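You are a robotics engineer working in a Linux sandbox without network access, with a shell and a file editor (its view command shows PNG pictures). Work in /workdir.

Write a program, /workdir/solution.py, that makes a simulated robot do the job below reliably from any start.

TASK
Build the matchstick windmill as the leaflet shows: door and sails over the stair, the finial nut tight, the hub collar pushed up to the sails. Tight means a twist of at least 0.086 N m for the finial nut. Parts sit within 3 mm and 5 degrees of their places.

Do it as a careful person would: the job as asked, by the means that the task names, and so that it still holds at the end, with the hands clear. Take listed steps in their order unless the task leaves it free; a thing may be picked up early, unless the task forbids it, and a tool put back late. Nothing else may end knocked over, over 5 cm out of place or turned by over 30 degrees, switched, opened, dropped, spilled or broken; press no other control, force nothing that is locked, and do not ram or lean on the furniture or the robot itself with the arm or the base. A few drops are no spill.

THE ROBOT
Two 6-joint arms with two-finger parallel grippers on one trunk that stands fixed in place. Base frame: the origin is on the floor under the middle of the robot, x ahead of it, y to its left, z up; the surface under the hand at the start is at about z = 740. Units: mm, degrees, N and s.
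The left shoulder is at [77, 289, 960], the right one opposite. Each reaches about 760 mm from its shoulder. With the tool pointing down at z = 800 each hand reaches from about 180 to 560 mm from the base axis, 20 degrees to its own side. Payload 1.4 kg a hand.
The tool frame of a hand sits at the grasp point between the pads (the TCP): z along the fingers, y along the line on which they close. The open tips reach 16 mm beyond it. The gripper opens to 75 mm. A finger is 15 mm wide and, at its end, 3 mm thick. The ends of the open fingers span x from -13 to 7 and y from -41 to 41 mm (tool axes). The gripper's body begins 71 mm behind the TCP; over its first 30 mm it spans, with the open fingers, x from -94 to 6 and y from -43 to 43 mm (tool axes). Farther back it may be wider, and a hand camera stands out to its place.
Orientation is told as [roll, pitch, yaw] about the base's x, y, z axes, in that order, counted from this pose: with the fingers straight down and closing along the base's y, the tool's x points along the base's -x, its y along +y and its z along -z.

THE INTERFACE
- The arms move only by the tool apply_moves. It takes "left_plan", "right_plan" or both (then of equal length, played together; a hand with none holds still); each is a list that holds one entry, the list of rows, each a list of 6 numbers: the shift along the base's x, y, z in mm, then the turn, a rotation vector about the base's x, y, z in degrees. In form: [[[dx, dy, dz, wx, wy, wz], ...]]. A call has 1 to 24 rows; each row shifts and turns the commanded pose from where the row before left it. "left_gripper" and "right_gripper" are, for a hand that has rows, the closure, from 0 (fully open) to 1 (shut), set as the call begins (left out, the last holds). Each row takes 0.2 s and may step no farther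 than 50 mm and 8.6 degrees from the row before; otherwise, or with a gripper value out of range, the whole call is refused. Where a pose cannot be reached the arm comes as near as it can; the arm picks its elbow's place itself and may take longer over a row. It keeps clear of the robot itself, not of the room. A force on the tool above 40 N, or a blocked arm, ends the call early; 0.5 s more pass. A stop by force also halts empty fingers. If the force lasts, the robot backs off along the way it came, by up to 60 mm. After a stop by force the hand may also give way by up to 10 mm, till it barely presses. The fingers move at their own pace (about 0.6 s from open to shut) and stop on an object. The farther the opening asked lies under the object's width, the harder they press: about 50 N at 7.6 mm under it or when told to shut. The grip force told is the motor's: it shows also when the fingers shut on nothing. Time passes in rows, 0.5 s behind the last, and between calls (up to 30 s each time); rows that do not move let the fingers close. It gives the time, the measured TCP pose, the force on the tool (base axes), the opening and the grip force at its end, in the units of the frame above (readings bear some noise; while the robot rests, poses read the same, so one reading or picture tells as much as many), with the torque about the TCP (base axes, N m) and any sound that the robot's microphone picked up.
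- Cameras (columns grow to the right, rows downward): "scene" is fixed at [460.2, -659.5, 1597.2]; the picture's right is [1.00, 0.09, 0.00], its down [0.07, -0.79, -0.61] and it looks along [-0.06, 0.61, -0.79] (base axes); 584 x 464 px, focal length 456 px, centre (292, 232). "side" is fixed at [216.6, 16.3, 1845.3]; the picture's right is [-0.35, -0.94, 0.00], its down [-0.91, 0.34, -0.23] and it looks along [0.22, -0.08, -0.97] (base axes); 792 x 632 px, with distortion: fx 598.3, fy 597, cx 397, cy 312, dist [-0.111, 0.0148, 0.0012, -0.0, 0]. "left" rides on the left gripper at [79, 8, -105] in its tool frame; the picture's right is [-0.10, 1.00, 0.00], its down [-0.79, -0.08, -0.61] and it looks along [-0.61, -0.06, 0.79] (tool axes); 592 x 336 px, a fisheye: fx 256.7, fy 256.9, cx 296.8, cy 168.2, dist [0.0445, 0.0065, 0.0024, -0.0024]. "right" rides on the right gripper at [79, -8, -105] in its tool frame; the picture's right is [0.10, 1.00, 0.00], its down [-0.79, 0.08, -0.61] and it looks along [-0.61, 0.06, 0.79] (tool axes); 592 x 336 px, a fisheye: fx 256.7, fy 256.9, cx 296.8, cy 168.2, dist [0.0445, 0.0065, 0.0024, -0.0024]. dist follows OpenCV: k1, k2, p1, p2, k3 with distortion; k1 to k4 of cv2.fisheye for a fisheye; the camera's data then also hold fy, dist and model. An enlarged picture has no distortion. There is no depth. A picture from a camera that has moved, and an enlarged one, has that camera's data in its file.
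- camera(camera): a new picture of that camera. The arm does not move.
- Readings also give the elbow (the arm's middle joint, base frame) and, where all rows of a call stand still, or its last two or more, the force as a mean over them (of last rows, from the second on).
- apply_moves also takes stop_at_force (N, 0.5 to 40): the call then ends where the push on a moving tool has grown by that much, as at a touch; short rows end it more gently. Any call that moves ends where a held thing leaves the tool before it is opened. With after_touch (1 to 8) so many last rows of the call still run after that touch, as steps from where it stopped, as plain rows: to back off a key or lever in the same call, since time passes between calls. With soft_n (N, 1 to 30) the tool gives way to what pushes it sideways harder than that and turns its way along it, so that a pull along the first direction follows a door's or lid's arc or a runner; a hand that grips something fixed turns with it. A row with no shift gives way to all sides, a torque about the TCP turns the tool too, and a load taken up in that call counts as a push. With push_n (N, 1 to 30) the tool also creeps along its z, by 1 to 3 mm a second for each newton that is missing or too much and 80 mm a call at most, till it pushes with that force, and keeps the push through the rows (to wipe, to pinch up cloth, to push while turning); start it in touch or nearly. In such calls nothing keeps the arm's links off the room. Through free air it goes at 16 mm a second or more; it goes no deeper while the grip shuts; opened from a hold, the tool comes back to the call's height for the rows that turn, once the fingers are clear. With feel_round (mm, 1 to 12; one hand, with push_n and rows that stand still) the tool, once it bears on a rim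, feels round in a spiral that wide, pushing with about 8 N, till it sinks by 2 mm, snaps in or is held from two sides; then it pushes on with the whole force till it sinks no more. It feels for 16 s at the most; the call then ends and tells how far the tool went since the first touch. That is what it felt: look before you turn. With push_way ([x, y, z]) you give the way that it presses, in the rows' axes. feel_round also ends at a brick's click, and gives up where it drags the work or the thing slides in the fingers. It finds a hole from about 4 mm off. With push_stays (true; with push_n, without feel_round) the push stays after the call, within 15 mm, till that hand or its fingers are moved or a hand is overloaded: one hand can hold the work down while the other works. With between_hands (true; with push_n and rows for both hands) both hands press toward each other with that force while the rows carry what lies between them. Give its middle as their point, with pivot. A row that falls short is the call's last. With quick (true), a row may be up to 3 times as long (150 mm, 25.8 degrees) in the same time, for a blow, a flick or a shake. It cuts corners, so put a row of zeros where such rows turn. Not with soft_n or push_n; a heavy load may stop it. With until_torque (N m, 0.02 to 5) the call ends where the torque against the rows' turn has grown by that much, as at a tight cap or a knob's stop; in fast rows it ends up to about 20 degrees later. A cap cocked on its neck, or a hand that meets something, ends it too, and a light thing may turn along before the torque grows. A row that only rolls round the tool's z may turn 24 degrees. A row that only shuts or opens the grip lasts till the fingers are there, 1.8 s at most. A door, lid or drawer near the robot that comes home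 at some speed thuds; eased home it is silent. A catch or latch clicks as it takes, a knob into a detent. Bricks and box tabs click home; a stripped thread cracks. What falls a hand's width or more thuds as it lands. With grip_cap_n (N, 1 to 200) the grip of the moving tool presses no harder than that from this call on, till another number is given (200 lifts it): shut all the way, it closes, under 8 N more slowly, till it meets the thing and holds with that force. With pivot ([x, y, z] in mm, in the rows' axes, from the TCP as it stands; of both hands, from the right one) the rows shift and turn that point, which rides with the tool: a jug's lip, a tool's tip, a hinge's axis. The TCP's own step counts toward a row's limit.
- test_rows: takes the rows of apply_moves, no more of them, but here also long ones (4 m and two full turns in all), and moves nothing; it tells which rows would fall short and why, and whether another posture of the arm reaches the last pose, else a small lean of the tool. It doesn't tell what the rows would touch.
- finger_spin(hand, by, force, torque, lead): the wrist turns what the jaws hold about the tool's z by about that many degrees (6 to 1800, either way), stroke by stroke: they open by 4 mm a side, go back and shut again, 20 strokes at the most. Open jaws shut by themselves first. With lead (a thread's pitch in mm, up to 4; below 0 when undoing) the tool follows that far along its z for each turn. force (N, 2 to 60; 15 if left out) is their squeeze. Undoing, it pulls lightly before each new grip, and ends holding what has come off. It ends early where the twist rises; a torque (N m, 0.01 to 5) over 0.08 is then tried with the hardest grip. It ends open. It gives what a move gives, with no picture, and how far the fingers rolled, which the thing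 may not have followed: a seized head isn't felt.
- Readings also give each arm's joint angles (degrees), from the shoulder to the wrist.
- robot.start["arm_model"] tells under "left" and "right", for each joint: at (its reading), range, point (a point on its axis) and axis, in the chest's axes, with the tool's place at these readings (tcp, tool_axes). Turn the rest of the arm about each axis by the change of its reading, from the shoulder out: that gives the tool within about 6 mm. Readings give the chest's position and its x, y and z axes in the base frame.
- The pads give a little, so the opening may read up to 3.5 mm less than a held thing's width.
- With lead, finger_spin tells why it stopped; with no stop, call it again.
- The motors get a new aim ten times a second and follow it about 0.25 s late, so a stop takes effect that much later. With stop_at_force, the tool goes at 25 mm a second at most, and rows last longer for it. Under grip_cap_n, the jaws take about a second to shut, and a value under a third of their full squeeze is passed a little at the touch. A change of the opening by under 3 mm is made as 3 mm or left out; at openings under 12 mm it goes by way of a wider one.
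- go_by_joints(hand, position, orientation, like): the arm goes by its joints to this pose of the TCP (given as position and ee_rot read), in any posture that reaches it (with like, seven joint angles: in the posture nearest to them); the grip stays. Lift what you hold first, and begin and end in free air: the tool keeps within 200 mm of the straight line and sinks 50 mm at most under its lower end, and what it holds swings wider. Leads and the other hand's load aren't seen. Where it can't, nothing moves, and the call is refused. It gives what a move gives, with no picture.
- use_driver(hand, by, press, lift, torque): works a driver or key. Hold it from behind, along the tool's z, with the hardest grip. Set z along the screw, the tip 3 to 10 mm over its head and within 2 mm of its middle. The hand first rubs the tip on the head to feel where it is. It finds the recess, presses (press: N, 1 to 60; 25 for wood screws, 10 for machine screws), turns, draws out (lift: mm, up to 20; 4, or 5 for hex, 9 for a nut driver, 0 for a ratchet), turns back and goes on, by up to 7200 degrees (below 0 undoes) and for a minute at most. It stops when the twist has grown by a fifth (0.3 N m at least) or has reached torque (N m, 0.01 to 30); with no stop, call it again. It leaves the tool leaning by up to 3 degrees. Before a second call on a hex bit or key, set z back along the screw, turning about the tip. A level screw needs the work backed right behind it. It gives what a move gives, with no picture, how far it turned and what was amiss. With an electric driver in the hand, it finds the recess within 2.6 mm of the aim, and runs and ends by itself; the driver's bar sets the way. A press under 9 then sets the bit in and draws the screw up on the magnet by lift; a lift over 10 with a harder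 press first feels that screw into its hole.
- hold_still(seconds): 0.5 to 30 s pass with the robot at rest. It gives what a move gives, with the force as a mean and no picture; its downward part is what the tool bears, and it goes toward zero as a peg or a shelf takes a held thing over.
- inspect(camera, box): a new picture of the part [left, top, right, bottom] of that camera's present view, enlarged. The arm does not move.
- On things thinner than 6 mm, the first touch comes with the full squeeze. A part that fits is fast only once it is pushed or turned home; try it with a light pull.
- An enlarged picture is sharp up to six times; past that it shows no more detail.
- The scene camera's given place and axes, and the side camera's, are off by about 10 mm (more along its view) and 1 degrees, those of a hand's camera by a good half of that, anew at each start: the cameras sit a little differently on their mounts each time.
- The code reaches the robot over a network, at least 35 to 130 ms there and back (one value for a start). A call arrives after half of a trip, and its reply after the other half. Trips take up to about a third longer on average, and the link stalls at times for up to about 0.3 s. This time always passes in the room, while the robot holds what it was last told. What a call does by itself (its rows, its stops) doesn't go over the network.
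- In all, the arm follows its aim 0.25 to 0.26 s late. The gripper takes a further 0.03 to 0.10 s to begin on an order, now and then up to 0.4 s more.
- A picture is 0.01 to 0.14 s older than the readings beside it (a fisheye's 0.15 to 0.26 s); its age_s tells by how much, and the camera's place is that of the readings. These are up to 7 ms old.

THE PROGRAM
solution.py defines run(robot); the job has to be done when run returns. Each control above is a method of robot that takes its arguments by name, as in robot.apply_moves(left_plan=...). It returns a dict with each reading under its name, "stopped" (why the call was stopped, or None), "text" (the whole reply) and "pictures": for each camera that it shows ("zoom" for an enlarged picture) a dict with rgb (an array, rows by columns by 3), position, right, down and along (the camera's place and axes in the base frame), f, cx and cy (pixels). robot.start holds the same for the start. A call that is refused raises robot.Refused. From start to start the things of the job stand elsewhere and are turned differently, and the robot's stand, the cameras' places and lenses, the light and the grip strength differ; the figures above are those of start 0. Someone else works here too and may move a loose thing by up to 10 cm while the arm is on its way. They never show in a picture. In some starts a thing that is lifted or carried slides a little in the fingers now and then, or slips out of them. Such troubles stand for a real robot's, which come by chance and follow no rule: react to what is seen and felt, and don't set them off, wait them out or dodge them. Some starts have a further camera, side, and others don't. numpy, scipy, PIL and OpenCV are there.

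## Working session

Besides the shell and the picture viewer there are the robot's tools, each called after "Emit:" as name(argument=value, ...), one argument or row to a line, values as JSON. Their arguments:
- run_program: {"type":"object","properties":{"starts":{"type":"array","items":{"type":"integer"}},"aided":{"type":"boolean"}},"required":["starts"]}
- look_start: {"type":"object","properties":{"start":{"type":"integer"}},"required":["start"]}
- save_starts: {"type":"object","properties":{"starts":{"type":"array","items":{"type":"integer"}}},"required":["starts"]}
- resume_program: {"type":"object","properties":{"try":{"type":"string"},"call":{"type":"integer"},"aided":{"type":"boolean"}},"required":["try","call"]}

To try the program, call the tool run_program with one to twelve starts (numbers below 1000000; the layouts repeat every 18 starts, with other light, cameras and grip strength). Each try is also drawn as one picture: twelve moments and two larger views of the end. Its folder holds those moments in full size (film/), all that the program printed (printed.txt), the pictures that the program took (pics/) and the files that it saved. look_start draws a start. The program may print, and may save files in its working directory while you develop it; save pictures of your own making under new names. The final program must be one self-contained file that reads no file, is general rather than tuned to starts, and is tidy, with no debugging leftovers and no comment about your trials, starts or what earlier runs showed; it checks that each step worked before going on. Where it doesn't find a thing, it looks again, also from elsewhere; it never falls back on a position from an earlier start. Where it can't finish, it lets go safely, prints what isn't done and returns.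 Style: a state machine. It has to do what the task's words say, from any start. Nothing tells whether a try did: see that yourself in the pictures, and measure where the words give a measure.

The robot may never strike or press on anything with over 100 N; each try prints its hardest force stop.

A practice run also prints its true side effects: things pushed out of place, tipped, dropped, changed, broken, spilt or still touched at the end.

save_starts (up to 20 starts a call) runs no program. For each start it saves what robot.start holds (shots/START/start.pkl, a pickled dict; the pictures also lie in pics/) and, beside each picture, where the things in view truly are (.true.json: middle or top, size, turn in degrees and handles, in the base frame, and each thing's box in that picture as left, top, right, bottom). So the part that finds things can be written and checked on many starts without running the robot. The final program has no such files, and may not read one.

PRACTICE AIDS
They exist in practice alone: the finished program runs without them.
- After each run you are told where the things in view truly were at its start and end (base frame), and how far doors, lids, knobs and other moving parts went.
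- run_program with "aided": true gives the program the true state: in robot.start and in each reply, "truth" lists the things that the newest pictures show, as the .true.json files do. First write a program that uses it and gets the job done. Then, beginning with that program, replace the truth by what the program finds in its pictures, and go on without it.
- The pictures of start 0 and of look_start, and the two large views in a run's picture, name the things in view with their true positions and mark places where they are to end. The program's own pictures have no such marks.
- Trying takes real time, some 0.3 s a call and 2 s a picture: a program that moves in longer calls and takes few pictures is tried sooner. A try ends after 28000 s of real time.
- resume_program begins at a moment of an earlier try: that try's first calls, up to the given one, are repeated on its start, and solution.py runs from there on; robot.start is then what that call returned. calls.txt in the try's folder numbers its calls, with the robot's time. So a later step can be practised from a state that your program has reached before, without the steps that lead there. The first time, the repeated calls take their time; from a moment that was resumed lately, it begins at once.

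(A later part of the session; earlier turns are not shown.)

```bash
cd /workdir; cat src/l_work.py
```

```text
from k_find import *

# ----------------------------------------------------------------------------
# Handling: taking a part, setting it down, and joining it to the mill
# ----------------------------------------------------------------------------

GRIP_FORCE = 25.0
SEATED = 0.9            # how far a part may fall short of its seat


class Fitter:
    """Takes parts and puts them together."""

    def __init__(self, scene, finder):
        self.scene, self.finder = scene, finder

    def reach_in(self, hand, tool):
        """Goes from the stand-off to a grasp: first into line, then along the fingers."""
        near = tool @ shift(0, 0, -20)
        hand.follow(hand.joints_along(np.vstack([straight(hand.tool, near, 6), straight(near, tool, 4)])))

    def close_on(self, hand, part, width, force=GRIP_FORCE):
        hand.squeeze(force)
        note('closed', hand.opening, width)  #dev
        if not max(width - 4.5, 0.8) < hand.opening < width + 2.5:
            raise Trouble(f"the fingers have not closed on the {part.name} as they should")

    def grip(self, part, move, tool):
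        """Goes in from the stand-off and closes the fingers on a part."""
        hand = move.hand
        self.reach_in(hand, tool)
        missed = gap(np.eye(4), inv(hand.tool) @ tool)
        note('missed', missed)  #dev
        self.close_on(hand, part, move.grasp.width)
        hand.load = Load(part, move.grasp, small_motion(missed * [1, 0, 1, 0, 1, 0]) @ inv(move.grasp.tool))
        part.holder, part.sighting, part.in_holder, part.handled = None, None, False, True

    def take(self, part, move):
        """Grips a part and lifts it."""
        scene, hand = self.scene, move.hand
        skew = inv(part.pose) @ move.source
        scene.park(scene.other(hand))
        scene.travel(hand, move.source @ move.grasp.tool @ shift(0, 0, -BACK_OFF), move.pick_opening)
        self.finder.confirm(hand, part)
        self.grip(part, move, part.pose @ skew @ move.grasp.tool)
        hand.glide(part.lift(part.pose) @ hand.tool)
        self.check_load(hand)

    def grip_on_seat(self, part, move):
        """Grips a part that is on its way to its seat, with the other camera watching."""
        scene, hand = self.scene, move.hand
        scene.park(scene.other(hand))
        scene.travel(hand, part.pose @ move.grasp.tool @ shift(0, 0, -BACK_OFF), move.pick_opening)
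        points = apply(np.array([part.goal(), part.pose]), part.skin.samples[:10]).reshape(-1, 3)
        scene.watch(scene.other(hand), points, [part, part.parent], [part.goal() @ move.grasp.tool])
        if self.check_seat(part, hand) is None:
            raise Missing(part)
        self.grip(part, move, part.pose @ move.grasp.tool)

    def check_load(self, hand):
        part = hand.load.part
        centre = apply(hand.tool @ hand.load.pose, part.shape.centre)
        self.finder.sight_load(hand, [self.scene.look(hand, centre, part.shape.radius + 25)])

    def let_go(self, hand, opening):
        hand.grip(opening)
        hand.load = None
        hand.back_off(BACK_OFF)

    def set_down(self, move):
        """Leaves the held part on the mat."""
        hand, part = move.hand, move.hand.load.part
        self.scene.travel(hand, shift(LIFT * Z) @ move.target @ inv(hand.load.pose))
        self.check_load(hand)
        hand.glide(shift(8 * Z) @ move.target @ inv(hand.load.pose))
        hand.glide(shift(-1.5 * Z) @ move.target @ inv(hand.load.pose), 3)
        part.pose = self.finder.settle(part, (hand.tool @ hand.load.pose)[None])[0][0]
        self.let_go(hand, move.leave_opening)
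        self.finder.confirm(hand, part)

    def get_clear(self, hand):
        """Takes a hand away from what it touches; it keeps a part that it carries."""
        hand.reset()
        if hand.load and hand.opening < max(hand.load.grasp.width - 6, 0.8):
            hand.load.part.pose = hand.tool @ hand.load.pose
            hand.load.part.forget()
            hand.load = None
        if hand.load:
            part, at = hand.load.part, hand.tool @ hand.load.pose
            if part.is_at_seat(at) or apply(at, part.shape.corners)[:, 2].min() < MAT_HEIGHT + 20:
                hand.glide(part.lift(at) @ hand.tool, 3)
            return
        if hand.reply[f"{hand.name}_grasp_force"] > 3:
            hand.grip(hand.opening + 14)
        if self.scene.room(hand, hand.tool[None])[0] < 12:
            hand.back_off(30)

    # Joining

    def views_of_joint(self, hand, part, at=None, strained=False):
        at = hand.tool @ hand.load.pose if at is None else at
        middle = (apply(at, part.shape.centre) + apply(part.goal(), part.mouth)) / 2
        radius = max(part.shape.radius + 25, 55)
        return [self.scene.look(hand, middle, radius, strained), self.scene.look(self.scene.other(hand), middle, radius)]

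    def fit_joint(self, part, at, doubt, views, reach):
        """Fits a part and its parent together; gives both fits. The tower may have been twisted."""
        parent, tries = part.parent, []
        play = spread([0.5, 0.5, 0.1], [0.1, 0.1, 0.5]) if parent is self.scene.ground else spread([1, 1, 0.4], [1, 1, 2])
        for angle in (0, -6, 6, -12, 12, -18) if parent is not self.scene.ground else (0,):
            twist, own_views = self.scene.twist(angle * DEG), [copy.copy(view) for view in views]
            others = [Body(body.shape, twist @ body.pose) if getattr(body, "parent", None) is parent and body.built else body
                      for body in self.scene.standing([part, parent])]
            fits = fit_together([Body(part.shape, at), Body(parent.shape, twist @ parent.pose)],
                                [doubt, play * (reach / 2.5) ** 2], own_views, others, reach)
            tries.append((fits[1].share - 0.12 * (angle != 0), fits, own_views))
            if fits[1].share > 0.6:
                break
        _, fits, own_views = max(tries, key=lambda option: option[0])
        for view, fitted in zip(views, own_views):
            view.pose = fitted.pose
        note('joint', part, at, fits, views)  #dev
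        return fits

    def measure(self, hand, strained=False):
        """Finds the held part and its parent from both cameras; tells how far it falls short of its seat.

        Under strain the mill gives way a little, so the parent's pose at rest is kept.
        """
        part, views = hand.load.part, self.views_of_joint(hand, hand.load.part, strained=strained)
        reach = 4 if strained else 2.5
        own, parent = self.fit_joint(part, views[0].tool @ hand.load.pose, spread(1, 2), views, reach)
        if own.share < 0.5:
            self.finder.sight_load(hand, [copy.copy(view) for view in views])
            own, parent = self.fit_joint(part, views[0].tool @ hand.load.pose, spread(1, 2), views, reach)
        if min(own.share, parent.share) < 0.35:
            raise Trouble(f"the {part.name} and its seat are not seen well")
        hand.load.pose, self.rocked = inv(views[0].tool) @ own.pose, gap(part.parent.pose, parent.pose)
        if not strained:
            self.scene.move(part.parent, parent.pose)
            self.scene.adopt([hand, self.scene.other(hand)], views)
        part.pose = part.parent.pose @ inv(parent.pose) @ own.pose
        return part.miss(part.pose)[0]

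    def hold_at(self, hand, short):
        """The tool's pose that holds the part so far short of its seat."""
        return hand.load.part.goal(short) @ inv(hand.load.pose)

    def present(self, move):
        """Brings the held part before its seat and the other camera to watch, and checks how it is held."""
        scene, hand, part = self.scene, move.hand, move.hand.load.part
        hand.load.pose = hand.load.pose @ inv(move.target) @ part.goal()
        scene.travel(hand, self.hold_at(hand, part.depth + HOVER))
        points = apply(np.array([part.goal(0), part.goal(part.depth + 4)]), part.skin.samples[:10])
        ends = [self.hold_at(hand, 0)] + [about(part.goal()[:3, 3], turn(Z, share * part.twist)) @ self.hold_at(hand, 0)
                                          for share in (0.5, 1) if part.twist]
        scene.watch(scene.other(hand), points.reshape(-1, 3), [part.parent], ends + [ends[-1] @ shift(0, 0, -BACK_OFF)])
        meant = hand.load.pose
        self.finder.sight_load(hand, self.views_of_joint(hand, part), thorough=True)
        return meant

    def enter(self, hand):
        """Gets the held part's mouth past the tight place."""
        part, random = hand.load.part, np.random.default_rng(0)
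        for attempt in range(8):
            hand.glide(self.hold_at(hand, part.depth + 4), 3)
            self.measure(hand)
            way = part.parent.pose[:3, :3] @ part.way
            aside = np.cross(way, random.normal(size=3)) * 0.4 * (attempt > 2)
            hand.peck(apply(hand.load.pose, part.mouth), apply(part.goal(part.gate - 0.3), part.mouth) + aside, way, 4.5)
            short = part.miss(hand.tool @ hand.load.pose)[0]
            note('peck', attempt, short, part.gate, hand.force)  #dev
            if short < part.gate - 1 and self.measure(hand, strained=True) < part.gate - 1.5:
                return
        raise Trouble(f"the {part.name} does not go on")

    def push_home(self, hand):
        """Slides the held part along until it is at its seat, or nearly there and goes no farther."""
        part, stalls = hand.load.part, 0
        short, level = part.miss(hand.tool @ hand.load.pose)[0], abs(part.way[2]) < 0.5
        for _ in range(7):
            beyond = 0.5 + 1.5 * stalls + (not level)
            hand.glide(self.hold_at(hand, 0.25 * short if level and short > 9 else -beyond), 3)
            before, short = short, self.measure(hand, strained=True)
            note('push', short, self.rocked, hand.force)  #dev
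            stalls += before - short < 2
            if short < SEATED + 0.6 * min(stalls, 3):
                return
            if norm(self.rocked[:3]) > 5:
                break
        raise Trouble(f"the {part.name} does not go home")

    def check_seat(self, part, hand):
        """Finds from both cameras how far a part that is not held falls short of its seat; None if it is not there."""
        expected, tries = np.clip(0 if part.pose is None else part.miss(part.pose)[0], 0, part.depth), []
        views = self.views_of_joint(hand, part, part.goal(expected))
        for short in (expected, *np.arange(0, part.depth + 2, 4)):
            own_views = [copy.copy(view) for view in views]
            tries.append((*self.fit_joint(part, part.goal(short), spread(1.5, 3), own_views, 3), own_views))
            if min(tries[-1][0].share, tries[-1][1].share + 0.2) > 0.7:
                break
            if tries[-1][1].share > 0.5:
                self.scene.move(part.parent, tries[-1][1].pose)
        own, parent, views = max(tries, key=lambda fits: fits[0].share)
        if own.share < 0.45 or parent.share < 0.35 or own.count < 15:
            return None
        self.scene.move(part.parent, parent.pose)
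        self.scene.adopt([hand, self.scene.other(hand)], views)
        self.scene.move(part, own.pose)
        note('seat', part, *part.miss(part.pose))  #dev
        return part.miss(part.pose)[0]

    def face_seat(self, part):
        """Puts both cameras where they see a part's seat from different sides."""
        scene, points = self.scene, apply(part.goal(), part.skin.samples[:16])
        first, second = self.finder.random.permutation(scene.hands)
        scene.park(second)
        scene.face(first, points, [part], (230, 290, 360), self.finder.random.uniform(30, 70) * DEG)
        scene.watch(second, points, [part])
```

```bash
cd /workdir; cat src/g_hand.py src/i_parts.py
```

```text
from f_space import *

# ----------------------------------------------------------------------------
# A hand: its moves against the joints' friction, its grip and its camera
# ----------------------------------------------------------------------------

FULL_OPENING = 75.0
# How far each joint trails its command by friction, and its stiffness in N mm per radian.
FRICTION = np.radians([0.35, 1.15, 0.7, 0.65, 0.65, 0.6])
RUN_UP = np.radians([0.6, 1.0, 1.0, 1.2, 0.9, 1.0])
SCATTER = np.radians([0.12, 0.35, 0.35, 0.17, 0.1, 0.2])
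STIFFNESS = np.array([80e3, 80e3, 80e3, 10e3, 10e3, 10e3])


class Trouble(Exception):
    """A step did not work."""


class NoWay(Trouble):
    """An arm cannot get to a pose."""


class Stopped(Trouble):
    """A move ended early."""


class Load:
    """A part in a hand: the grasp that was meant, and the part's pose in the tool's frame."""

    def __init__(self, part, grasp, at):
        self.part, self.grasp, self.pose = part, grasp, at


def camera_pose(picture):
    u, _, v = np.linalg.svd(np.c_[picture["right"], picture["down"], picture["along"]])
    return pose(u @ v, picture["position"])


class Hand:
    """One arm with its gripper and camera. Poses are true ones unless they are called read."""

    def __init__(self, robot, name):
        self.robot, self.name, self.side = robot, name, SIDES[name]
        self.model, self.play = ArmModel(self.side), np.zeros(6)
        self.read(robot.start)
        self.command = self.q.copy()
        self.trail = np.array([-FRICTION, FRICTION])
        self.lens = robot.start["pictures"][name]
        self.read_mount = inv(self.reading) @ camera_pose(self.lens)
        self.mount_error, self.mount_known = np.eye(4), False
        rgb = self.lens["rgb"].reshape(-1, 3) + 1.0
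        rgb = rgb[rgb.max(1) > np.percentile(rgb.max(1), 35)]
        self.gain = 1 / np.median(rgb / rgb.mean(1, keepdims=True), 0)
        self.load = None

    def read(self, reply):
        angles = Rotation.from_euler("xyz", reply[f"{self.name}_ee_rot"], degrees=True)
        self.reading = pose(angles.as_matrix() @ DOWN, reply[f"{self.name}_position"])
        self.q = inverse(self.side, self.reading)
        self.opening = reply[f"{self.name}_grip_width"]
        self.force = np.array(reply[f"{self.name}_ft_force"])
        self.reply = reply

    @property
    def tool(self):
        return self.model.true(self.q, self.play)

    @property
    def mount(self):
        return self.mount_error @ self.read_mount

    def bearing(self, point):
        """The heading from the shoulder toward a point."""
        return np.arctan2(*(point - shoulder(self.side))[1::-1])

    def gripper(self):
        return Body(Shape(finger_solids(self.opening) + [PALM], 200), self.tool)

    def arm(self, q=None):
        """The beam and the arm's links, from the shoulder out."""
        stand, frames = self.model.ends(self.model.x)[0], links(self.side, self.q if q is None else q)
        return [Body(BEAM, stand @ shift(BEAM_MIDDLE))] + [Body(s, stand @ frames[k]) for k, s in LINK_SHAPES.items()]

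    def outline(self):
        return [self.gripper()] + self.arm()[1:]

    # Moves

    def run(self, commands, **options):
        """Plays a list of joint commands, split where one is too long for a row."""
        steps = []
        for before, command in itertools.pairwise([self.command, *commands]):
            steps.extend(joint_line(self.side, before, command, 48))
        for first in range(0, len(steps), 24):
            chunk, before = np.array(steps[first:first + 24]), self.q
            tools = forward(self.side, np.vstack([self.command, chunk]))
            rows = gaps(tools[:-1], tools[1:]) / np.r_[1, 1, 1, DEG, DEG, DEG]
            self.read(self.robot.apply_moves(**{f"{self.name}_plan": [rows.tolist()]}, **options))
            self.command = chunk[-1]
            self.track_backlash(before, chunk)
            if self.reply["stopped"]:
                self.command = self.q.copy()
                raise Stopped(f"the {self.name} arm was stopped: {self.reply['stopped']}")
            if "out of reach" in self.reply["text"]:
                self.reset()
                raise NoWay(f"the {self.name} arm fell short")

    def reset(self, q=None):
        """Sets the commanded pose outright, after a call that has left it somewhere unknown."""
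        self.command = self.q.copy() if q is None else q
        at, before = forward(self.side, self.command), self.q
        angles = Rotation.from_matrix(at[:3, :3] @ DOWN).as_euler("xyz", degrees=True)
        self.read(self.robot.go_by_joints(hand=self.name, position=at[:3, 3].tolist(), orientation=angles.tolist(),
                                          like=self.reply[f"{self.name}_joint angles"]))
        self.track_backlash(before, [self.command])

    def track_backlash(self, before, commands):
        motor = [before]
        for command in commands:
            motor.append(np.clip(motor[-1], command - self.trail[1], command - self.trail[0]))
        steps = np.diff(motor, axis=0)
        made, wanted = self.q - before, motor[-1] - before
        one_way = np.abs(steps).sum(0) < np.abs(wanted) + 0.1 * DEG
        for step in np.where(one_way, made / len(steps), steps):
            self.play = np.clip(self.play + step / ArmModel.BACKLASH, -1, 1)

    def follow(self, path, **options):
        """Goes through joint readings, leading each joint by as much as it trails."""
        way, commands = np.zeros(6), []
        for before, q in itertools.pairwise([self.q, *path]):
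            way = np.clip(way + (q - before) / (0.25 * FRICTION), -1, 1)
            commands.append(q + self.trail.mean(0) + way * np.diff(self.trail, axis=0)[0] / 2)
        last_stretch = path[-1] - (self.q if len(path) < 3 else path[-3])
        self.run(commands, **options)
        for joint in np.flatnonzero((np.abs(way) == 1) & (np.abs(last_stretch) > FRICTION)):
            k, trailed = int(way[joint] > 0), self.command[joint] - self.q[joint]
            self.trail[k, joint] += 0.15 * np.clip(trailed - self.trail[k, joint], -0.5 * DEG, 0.5 * DEG)

    def joints_along(self, tools):
        """Joint readings for a row of poses that begins where the hand is."""
        path, play = self.model.joints(tools, self.play), [self.play]
        for step in np.diff(np.vstack([self.q, path]), axis=0):
            play.append(np.clip(play[-1] + step / ArmModel.BACKLASH, -1, 1))
        return self.model.joints(tools, np.array(play[1:]))

    def glide(self, tool, step=6.0, **options):
        """Goes straight to a pose, by step mm a row."""
        self.follow(self.joints_along(straight(self.tool, tool, step)), **options)

    def peck(self, point, spot, way, beyond):
        """Carries a point of the tool through a spot and some way beyond, by turning one joint alone."""
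        driver, rate, rest = self.line_up(point, spot, way)
        command, length = rest.copy(), (spot - apply(self.tool, point)) @ way + beyond
        command[driver] = self.q[driver] + rate * length + np.sign(rate) * FRICTION[driver] * 1.3
        self.run([*np.linspace(rest, command, 5), command])

    def line_up(self, point, spot, way, tolerance=0.45):
        """Sets two joints so that a turn of a third carries a point of the tool through a spot.

        A joint cannot make a small step, for it sticks and then slips; so it takes a run-up, from
        the side away from the work, until it happens to stop in the right place. Gives the third
        joint and its turn for a millimetre along way.
        """
        slopes = jacobian(self.side, self.q, apply(self.tool, point))[:3].T
        driver = int(np.argmax(np.abs(unit(slopes) @ way) - 0.1 * (norm(slopes) < 300) - (norm(slopes) < 120)))
        pair = list(max(itertools.combinations(np.delete(np.arange(5), driver), 2), key=lambda two: abs(
            np.linalg.det(unit(slopes[[driver, *two]]))) / (norm(slopes) * SCATTER)[list(two)].sum()))
        sides = np.where(slopes @ way > 0, 1.0, -1.0)
        rest, lead = self.q.copy(), FRICTION * 1.25
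        for attempt in range(14):
            turns = np.zeros(6)
            for _ in range(2):
                reached = apply(self.model.true(self.q + turns, self.play), point)
                turns[[driver] + pair] += np.linalg.solve(slopes[[driver] + pair].T, spot - reached)
            across = (slopes - np.outer(slopes @ way / (slopes[driver] @ way), slopes[driver])) * turns[:, None]
            if norm(across.sum(0)) < tolerance * (1 + attempt / 14):
                break
            moving = [j for j in pair if norm(across[j]) > 0.6 * tolerance] or pair
            play = np.where(np.isin(np.arange(6), moving), sides, self.play)
            wanted = self.q + turns + ArmModel.BACKLASH * (play - self.play)
            back, fore = rest.copy(), rest.copy()
            back[moving] = (wanted - sides * (RUN_UP + FRICTION))[moving]
            fore[moving] = (wanted + sides * lead)[moving]
            self.run([back, back, back, fore, fore])
            self.play[moving] = sides[moving]
            lead[moving] += 0.6 * (sides * (wanted - self.q))[moving]
            rest[moving] = (self.q + 0.3 * sides * FRICTION)[moving]
        return driver, 1 / (slopes[driver] @ way), rest

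    def grip(self, opening, **options):
        closure = float(np.clip(1 - opening / FULL_OPENING, 0, 1))
        self.run([self.command], **{f"{self.name}_gripper": closure}, **options)

    def squeeze(self, force):
        self.grip(0, grip_cap_n=force)
        if self.reply[f"{self.name}_grasp_force"] < 0.6 * force:
            self.run([self.command] * 3)

    def back_off(self, distance):
        self.glide(self.tool @ shift(0, 0, -distance))

    # The camera

    def picture(self, point, radius):
        """An enlarged view of a ball in the room."""
        lens, local = self.lens, apply(inv(self.tool @ self.mount), point)
        off = np.arctan2(norm(local[:2]), local[2])
        off *= 1 + sum(k * off ** (2 * n + 2) for n, k in enumerate(lens["dist"]))
        middle = unit(local[:2]) * off * lens["f"] + [lens["cx"], lens["cy"]]
        size = np.array(lens["rgb"].shape[1::-1])
        half = np.clip(np.arctan2(radius, norm(local)) * lens["f"], 50, size[1] / 2)
        middle = np.clip(middle, half, size - half)
        frame = np.r_[middle - half, middle + half].round().astype(int).tolist()
        picture = self.robot.inspect(camera=self.name, box=frame)["pictures"]["zoom"]
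        mount = self.mount_error @ inv(self.reading) @ camera_pose(picture)
        mount[:3, 3] = self.mount[:3, 3]
        return View(picture, self.tool, mount, point, self.gain, [self.gripper(), *self.arm()[:3]])
from h_scene import *

# ----------------------------------------------------------------------------
# The parts: how each can rest, how it can be held, and where it goes
# ----------------------------------------------------------------------------


def turns_about(axis, count):
    return list(pose(turn(axis, np.arange(count) * 2 * np.pi / count)))


ANYWHERE = (-200, 200)
LIFT = 34.0             # how far a part is lifted straight up
HOVER = 12.0            # how far a part waits before it meets its parent


class Grip:
    """Two faces that lie across y, and the turns that give the part's like pairs of faces.

    The pads should cover the faces, which span xs and zs, about the point best. The finger tips
    keep a margin inside x_room and z_room, on the sides that they point toward, and the fingers
    keep off the spans in the_way.
    """

    def __init__(self, width, xs, zs, best, x_room=ANYWHERE, z_room=ANYWHERE, turns=(np.eye(4),),
                 margins=(4, 2.5), cost=0, the_way=((0, 0), (0, 0))):
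        self.width, self.spans, self.best = width, np.array([xs, zs], float), np.array(best, float)
        self.room, self.turns, self.margins, self.cost = np.array([x_room, z_room]), turns, margins, cost
        self.the_way = the_way

    def placements(self):
        """For each way the fingers can point, the best tool poses and their costs."""
        def lattice(spans, step):
            return np.stack(np.meshgrid(*(np.arange(low + step / 2, high, step) for low, high in spans)),
                            -1).reshape(-1, 2)

        def under_finger(points):
            across, along = np.moveaxis(points, -1, 0)
            return (along < 0) & (along > -26) & (across < 6) & (across > 0.8 * along - 6.9)

        near = np.clip(self.spans, self.best[:, None] - 16, self.best[:, None] + 16)
        face, tips = lattice(near, 1.5), lattice(self.best[:, None] + [-12, 12], 1)
        obstacle = lattice(self.the_way, 0.5)
        for sign, angle in itertools.product((1, -1), range(0, 360, 10)):
            rot = aligning(Y, sign * Y) @ turn(Y, angle * DEG)
            axes = rot[::2, ::2]
            covered, blocked = (under_finger((points - tips[:, None]) @ axes) for points in (face, obstacle))
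            count = covered.sum(1) + 1e-6
            cost = 9 * np.exp(-count * 1.5 ** 2 / 60) + norm(covered @ face / count[:, None] - self.best) / 2.5
            corners = tips[:, None] + np.outer([-6.9, 6], axes[:, 0])
            inside = np.c_[corners.min(1) - self.room[:, 0], self.room[:, 1] - corners.max(1)]
            inside = inside[:, np.r_[-axes[:, 1], axes[:, 1]] > -0.1].min(1) - 100 * blocked.any(1)
            for k in {np.where(inside >= margin, cost, np.inf).argmin() for margin in self.margins}:
                if inside[k] >= min(self.margins) and count[k] * 1.5 ** 2 > 26:
                    tip = np.array([tips[k, 0], 0, tips[k, 1]])
                    yield pose(rot, tip - rot @ (0, 0, FINGER[0][0])), self.cost + cost[k]


class Grasp:
    """The tool's pose in a part's frame, the width it closes on, and how much less it is liked."""

    def __init__(self, tool, width, cost, openings):
        self.tool, self.width, self.cost, self.openings = tool, width, cost, openings


class Part(Body):
    """A part of the kit. It goes along way, over the last depth mm, to its seat on its parent.

    Its mouth has to pass a tight place gate mm before the seat, and is then turned on by twist.
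    """

    def __init__(self, name, solids, symmetries, grips, parent, seat, depth, way=-Z):
        super().__init__(Shape(solids), None)
        self.name, self.symmetries, self.grips = name, symmetries, grips
        self.parent, self.seat, self.depth, self.way = parent, seat, depth, way
        self.mouth, self.gate, self.twist = way * (self.shape.corners @ way).max(), depth, 0.0
        self.holder, self.least_tilt = None, 15 * DEG
        self.sighting, self.last_place = None, None
        self.in_holder = self.handled = self.built = False
        self.skin = Skin(self.shape)
        shares = np.bincount(self.skin.sample_materials, minlength=STEEL)[:STEEL]
        self.colour = np.argmax(shares * np.where(np.arange(STEEL) == WOOD, 0.25, 1))
        self.showiness = self.skin.areas.mean() * np.mean(self.skin.materials < STEEL) * (2 + (self.colour != WOOD))
        self.rests = self.find_rests()
        self.ups = np.array([(rest @ s)[2, :3] for rest, _ in self.rests for s in symmetries])
        self.lookalikes = self.find_lookalikes()
        self.grasps = self.find_grasps()

    def find_rests(self):
        """The unlike ways to lie on a plane at height 0, each with the tilt that it can stand."""
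        hulls = [ConvexHull(corners) for corners, material in self.shape.solids if material != DARK]
        mass = np.average([h.points.mean(0) for h in hulls], 0, [h.volume for h in hulls])
        corners, rests = np.vstack([h.points for h in hulls]), []
        for *down, offset in np.unique(ConvexHull(corners).equations.round(4), axis=0):
            rest = pose(aligning(down, -Z), (0, 0, -offset))
            rest[:2, 3] = -apply(rest, self.shape.centre)[:2]
            points, middle = apply(rest, corners), apply(rest, mass)
            foot = ConvexHull(points[points[:, 2] < 0.3, :2], qhull_options="QJ").equations
            tilt = np.arctan2(-(foot[:, :2] @ middle[:2] + foot[:, 2]).max(), middle[2])
            alike = any((s[:3, :3] @ down) @ other[2, :3] < -0.98 for s in self.symmetries for other, _ in rests)
            if tilt > 5 * DEG and not alike:
                rests.append((rest, tilt))
        return sorted(rests, key=lambda r: -r[0][2, 2] - r[1] / 10)

    def find_lookalikes(self):
        """The turns that are no symmetries and yet leave the part looking much the same."""
        corners = max(self.shape.solids, key=lambda solid: ConvexHull(solid[0]).volume)[0]
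        middles = [(corners.min(0) + corners.max(0)) / 2, self.shape.centre]
        found = [np.eye(4)]
        for axis, eighths in itertools.product((Z, X, Y), range(1, 8)):
            turns = [about(middle, turn(axis, eighths * 45 * DEG)) for middle in middles]
            offs = [np.abs(self.shape.distance(apply(turned, self.skin.samples))).mean() for turned in turns]
            turned = turns[np.argmin(offs)]
            if min(offs) < 0.085 * self.shape.radius and all(self.apart(turned, other)[1] > 20 for other in found):
                found.append(turned)
        return found[1:]

    def apart(self, a, b):
        """By how many mm and degrees two poses differ, symmetries aside."""
        cosine = (np.einsum("sij,ij->s", np.array(self.symmetries)[:, :3, :3], a[:3, :3].T @ b[:3, :3]).max() - 1) / 2
        return norm(apply(a, self.shape.centre) - apply(b, self.shape.centre)), np.arccos(np.clip(cosine, -1, 1)) / DEG

    def turned(self, poses, vectors):
        """A stack of poses, each turned about the part's middle by a rotation vector."""
        centres = apply(poses, self.shape.centre[None])[:, 0]
        rots = Rotation.from_rotvec(vectors).as_matrix() @ poses[:, :3, :3]
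        return pose(rots, centres - rots @ self.shape.centre)

    def find_grasps(self):
        """All ways to put the pads on the gripping places without the hand meeting the part."""
        grasps, itself = [], [Body(self.shape, np.eye(4))]
        for grip in self.grips:
            tools, costs = (np.array(a) for a in zip(*grip.placements()))

            def fits(opening, backs, room):
                balls, ways = gripper_balls(opening), [grip.turns[0] @ tools @ shift(0, 0, -back) for back in backs]
                return np.min([clearance(apply(way, balls[:, :3]), balls[:, 3], itself, 3) for way in ways], 0) > room

            openings = [min(grip.width + spare, FULL_OPENING) for spare in (16, 10, 6)]
            opened = np.transpose([fits(opening, (0, 8, 16, 28), 0.25) for opening in openings])
            for k in np.flatnonzero(fits(grip.width + 2.5, (0,), 0.1) & opened.any(1)):
                wide = list(itertools.compress(openings, opened[k]))
                grasps += [Grasp(turned @ tools[k], grip.width, costs[k], wide) for turned in grip.turns]
        return grasps

    def forget(self):
        if self.pose is not None:
            self.last_place = self.centre
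        self.pose, self.sighting, self.in_holder, self.built = None, None, False, False

    def goal(self, short=0.0):
        """The pose that falls short of the seat by so much."""
        return self.parent.pose @ shift(-short * self.way) @ self.seat

    def place(self):
        """The pose in a mill that is built without any play."""
        return (self.parent.place() if isinstance(self.parent, Part) else self.parent.pose) @ self.seat

    def miss(self, at):
        """How far a pose falls short of the seat, and how far its mouth lies beside the way there."""
        off = (apply(at, self.mouth) - apply(self.goal(), self.mouth)) @ self.parent.pose[:3, :3]
        return -off @ self.way, norm(np.cross(off, self.way))

    def is_at_seat(self, at):
        """Whether a pose lies on the last stretch of the way to the seat."""
        short, aside = self.miss(at) if self.parent.built else (np.inf, np.inf)
        return -6 < short < self.depth + 6 and aside < 8

    def lift(self, at):
        """The motion that takes the part from a pose into free air: off its seat, or else straight up."""
        if self.is_at_seat(at):
            return self.goal(self.depth + HOVER) @ inv(self.goal(self.miss(at)[0]))
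        return shift(LIFT * Z)


def make_parts(ground):
    """The parts in the leaflet's order."""
    once, square, eighths = turns_about(Z, 1), turns_about(Z, 4), turns_about(Z, 8)[:4]

    def by_peg(z, cost):
        return Grip(16, (-8, 8), (z, z + 10), (0, z + 5), z_room=(z, 200), turns=square[:2], cost=cost)

    def by_wall(width):
        half = 0.207 * width
        return Grip(width - 2, (-half, half), (0, 30), (0, 18), (-half - 4, half + 4), (0, 200), eighths, (8,))

    def tier(name, width, band, parent, height):
        return Part(name, tier_solids(width, band), square, [by_wall(width), by_peg(30, 3)],
                    parent, shift(0, 0, height), 11)

    def sail(name, colour, seat, depth):
        blades = [end @ pose(turn(Z, 90 * DEG)) for end in turns_about(X, 2)]
        grips = [Grip(5, (21.3, 65.9), (-11.8, 11.8), (y, 0), (18, 200), (-11.8, 11.8), blades, (4,), cost)
                 for y, cost in ((35, 0), (52, 1))]
        grips.append(Grip(23.5, (-3.5, 3.5), (-11.7, 11.7), (0, 0), (-3.5, 3.5), turns=[pose(turn(X, 90 * DEG))],
                          margins=(1.5, -0.6), cost=3))
        grips.append(Grip(23.5, (-3.5, 3.5), (2, 11.7), (0, 7), (-3.5, 3.5), turns=turns_about(X, 2),
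                          margins=(-0.6,), cost=3, the_way=((-3, 3), (-2.75, 2.75))))
        part = Part(name, sail_solids(colour), [a @ b for a in turns_about(X, 2) for b in turns_about(Z, 2)],
                    grips, shaft, seat, depth, X)
        part.lookalikes += [shift(0, -10.6, 0), shift(0, 10.6, 0)]
        return part

    stair = Part("stair", stair_solids(), once, [Grip(24, (-4, 16), (0, 13), (7, 7), z_room=(0, 200), margins=(4, 2))],
                 ground, shift(-38, 0, 12), 7)
    door = Part("door tier", door_tier_solids(), once, [by_wall(60), by_peg(30, 3)], ground, shift(TOWER_ON_GROUND), 11)
    wide = tier("wide tier", 55, RED, door, 30)
    by_boss = Grip(49, (-10, 10), (5, 18), (0, 12), z_room=(5, 200), turns=eighths)
    gallery = Part("gallery", gallery_solids(), square, [by_boss, by_peg(18, 2)], wide, shift(0, 0, 30), 11)
    medium = tier("medium tier", 49, BLUE, gallery, 18)
    narrow = tier("narrow tier", 44, GREEN, medium, 30)
    by_sides = Grip(40, (-30, 45), (0, 26), (2, 15), z_room=(0, 200), margins=(6,))
    by_top = Grip(15, (-7.5, 7.5), (26, 34), (0, 30), z_room=(26, 200), turns=square[1:2], margins=(1.5,), cost=5)
    by_height = Grip(26, (12, 45), (-20, 20), (22, 0), z_room=(-20, 20), turns=[pose(turn(X, 90 * DEG), (0, 0, 13))],
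                     margins=(6,), cost=2, the_way=((-10, 10), (-10, 10)))
    head = Part("head", head_solids(), once, [by_sides, by_top, by_height], narrow, shift(0, 0, 30), 11)
    roof = Part("roof", roof_solids(), square,
                [Grip(44, (-22, 22), (0, 9), (0, 5), z_room=(0, 200), turns=square[:2], margins=(0.4,))],
                head, shift(0, 0, 26), 31.5)
    by_rim = Grip(17.8, (-3.5, 3.5), (0, 12), (0, 6), (-8.9, 8.9), (-1, 200), turns_about(Z, 24)[:12], (3,))
    nut = Part("finial nut", nut_solids(), turns_about(Z, 24), [by_rim], head, shift(0, 0, 48), 9.5)
    by_faces = [Grip(5, (-7.5, 26.5), (18, 46), best, z_room=(13, 200), margins=(6,), cost=cost)
                for best, cost in (((4, 31), 0), ((13, 37), 2))]
    vane = Part("tail vane", vane_solids(), once, by_faces, head, shift(33.5, 0, 13), 13)
    by_block = Grip(16, (-16, 0), (-8, 8), (-8, 0), (-200, 0), (-8, 8), turns_about(X, 4)[:2])
    shaft = Part("wind shaft", shaft_solids(), turns_about(X, 4), [by_block], head, shift(-30, 0, 15.4), 19, X)
    red = sail("red sail", RED, shift(-19.5, 0, 0), 29.5)
    blue = sail("blue sail", BLUE, pose(turn(X, 90 * DEG), (-26.5, 0, 0)), 22.5)
    by_flats = Grip(22, (-6, 6), (-4.6, 4.6), (0, 0), (-6, 6), (-11, 11), turns_about(X, 8)[:4], (3, 2))
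    collar = Part("hub collar", collar_solids(), [a @ b for a in turns_about(X, 4) for b in turns_about(Z, 2)],
                  [by_flats], shaft, shift(-36, 0, 0), 15.5, X)
    nut.least_tilt = vane.least_tilt = 7 * DEG
    roof.gate, nut.twist = 22.5, -70 * DEG
    vane.holder, blue.holder = shift(60, -365, 0), pose(turn(X, 90 * DEG), (-100, -275, 66))
    return [stair, door, wide, gallery, medium, narrow, head, roof, nut, vane, shaft, red, blue, collar]
```

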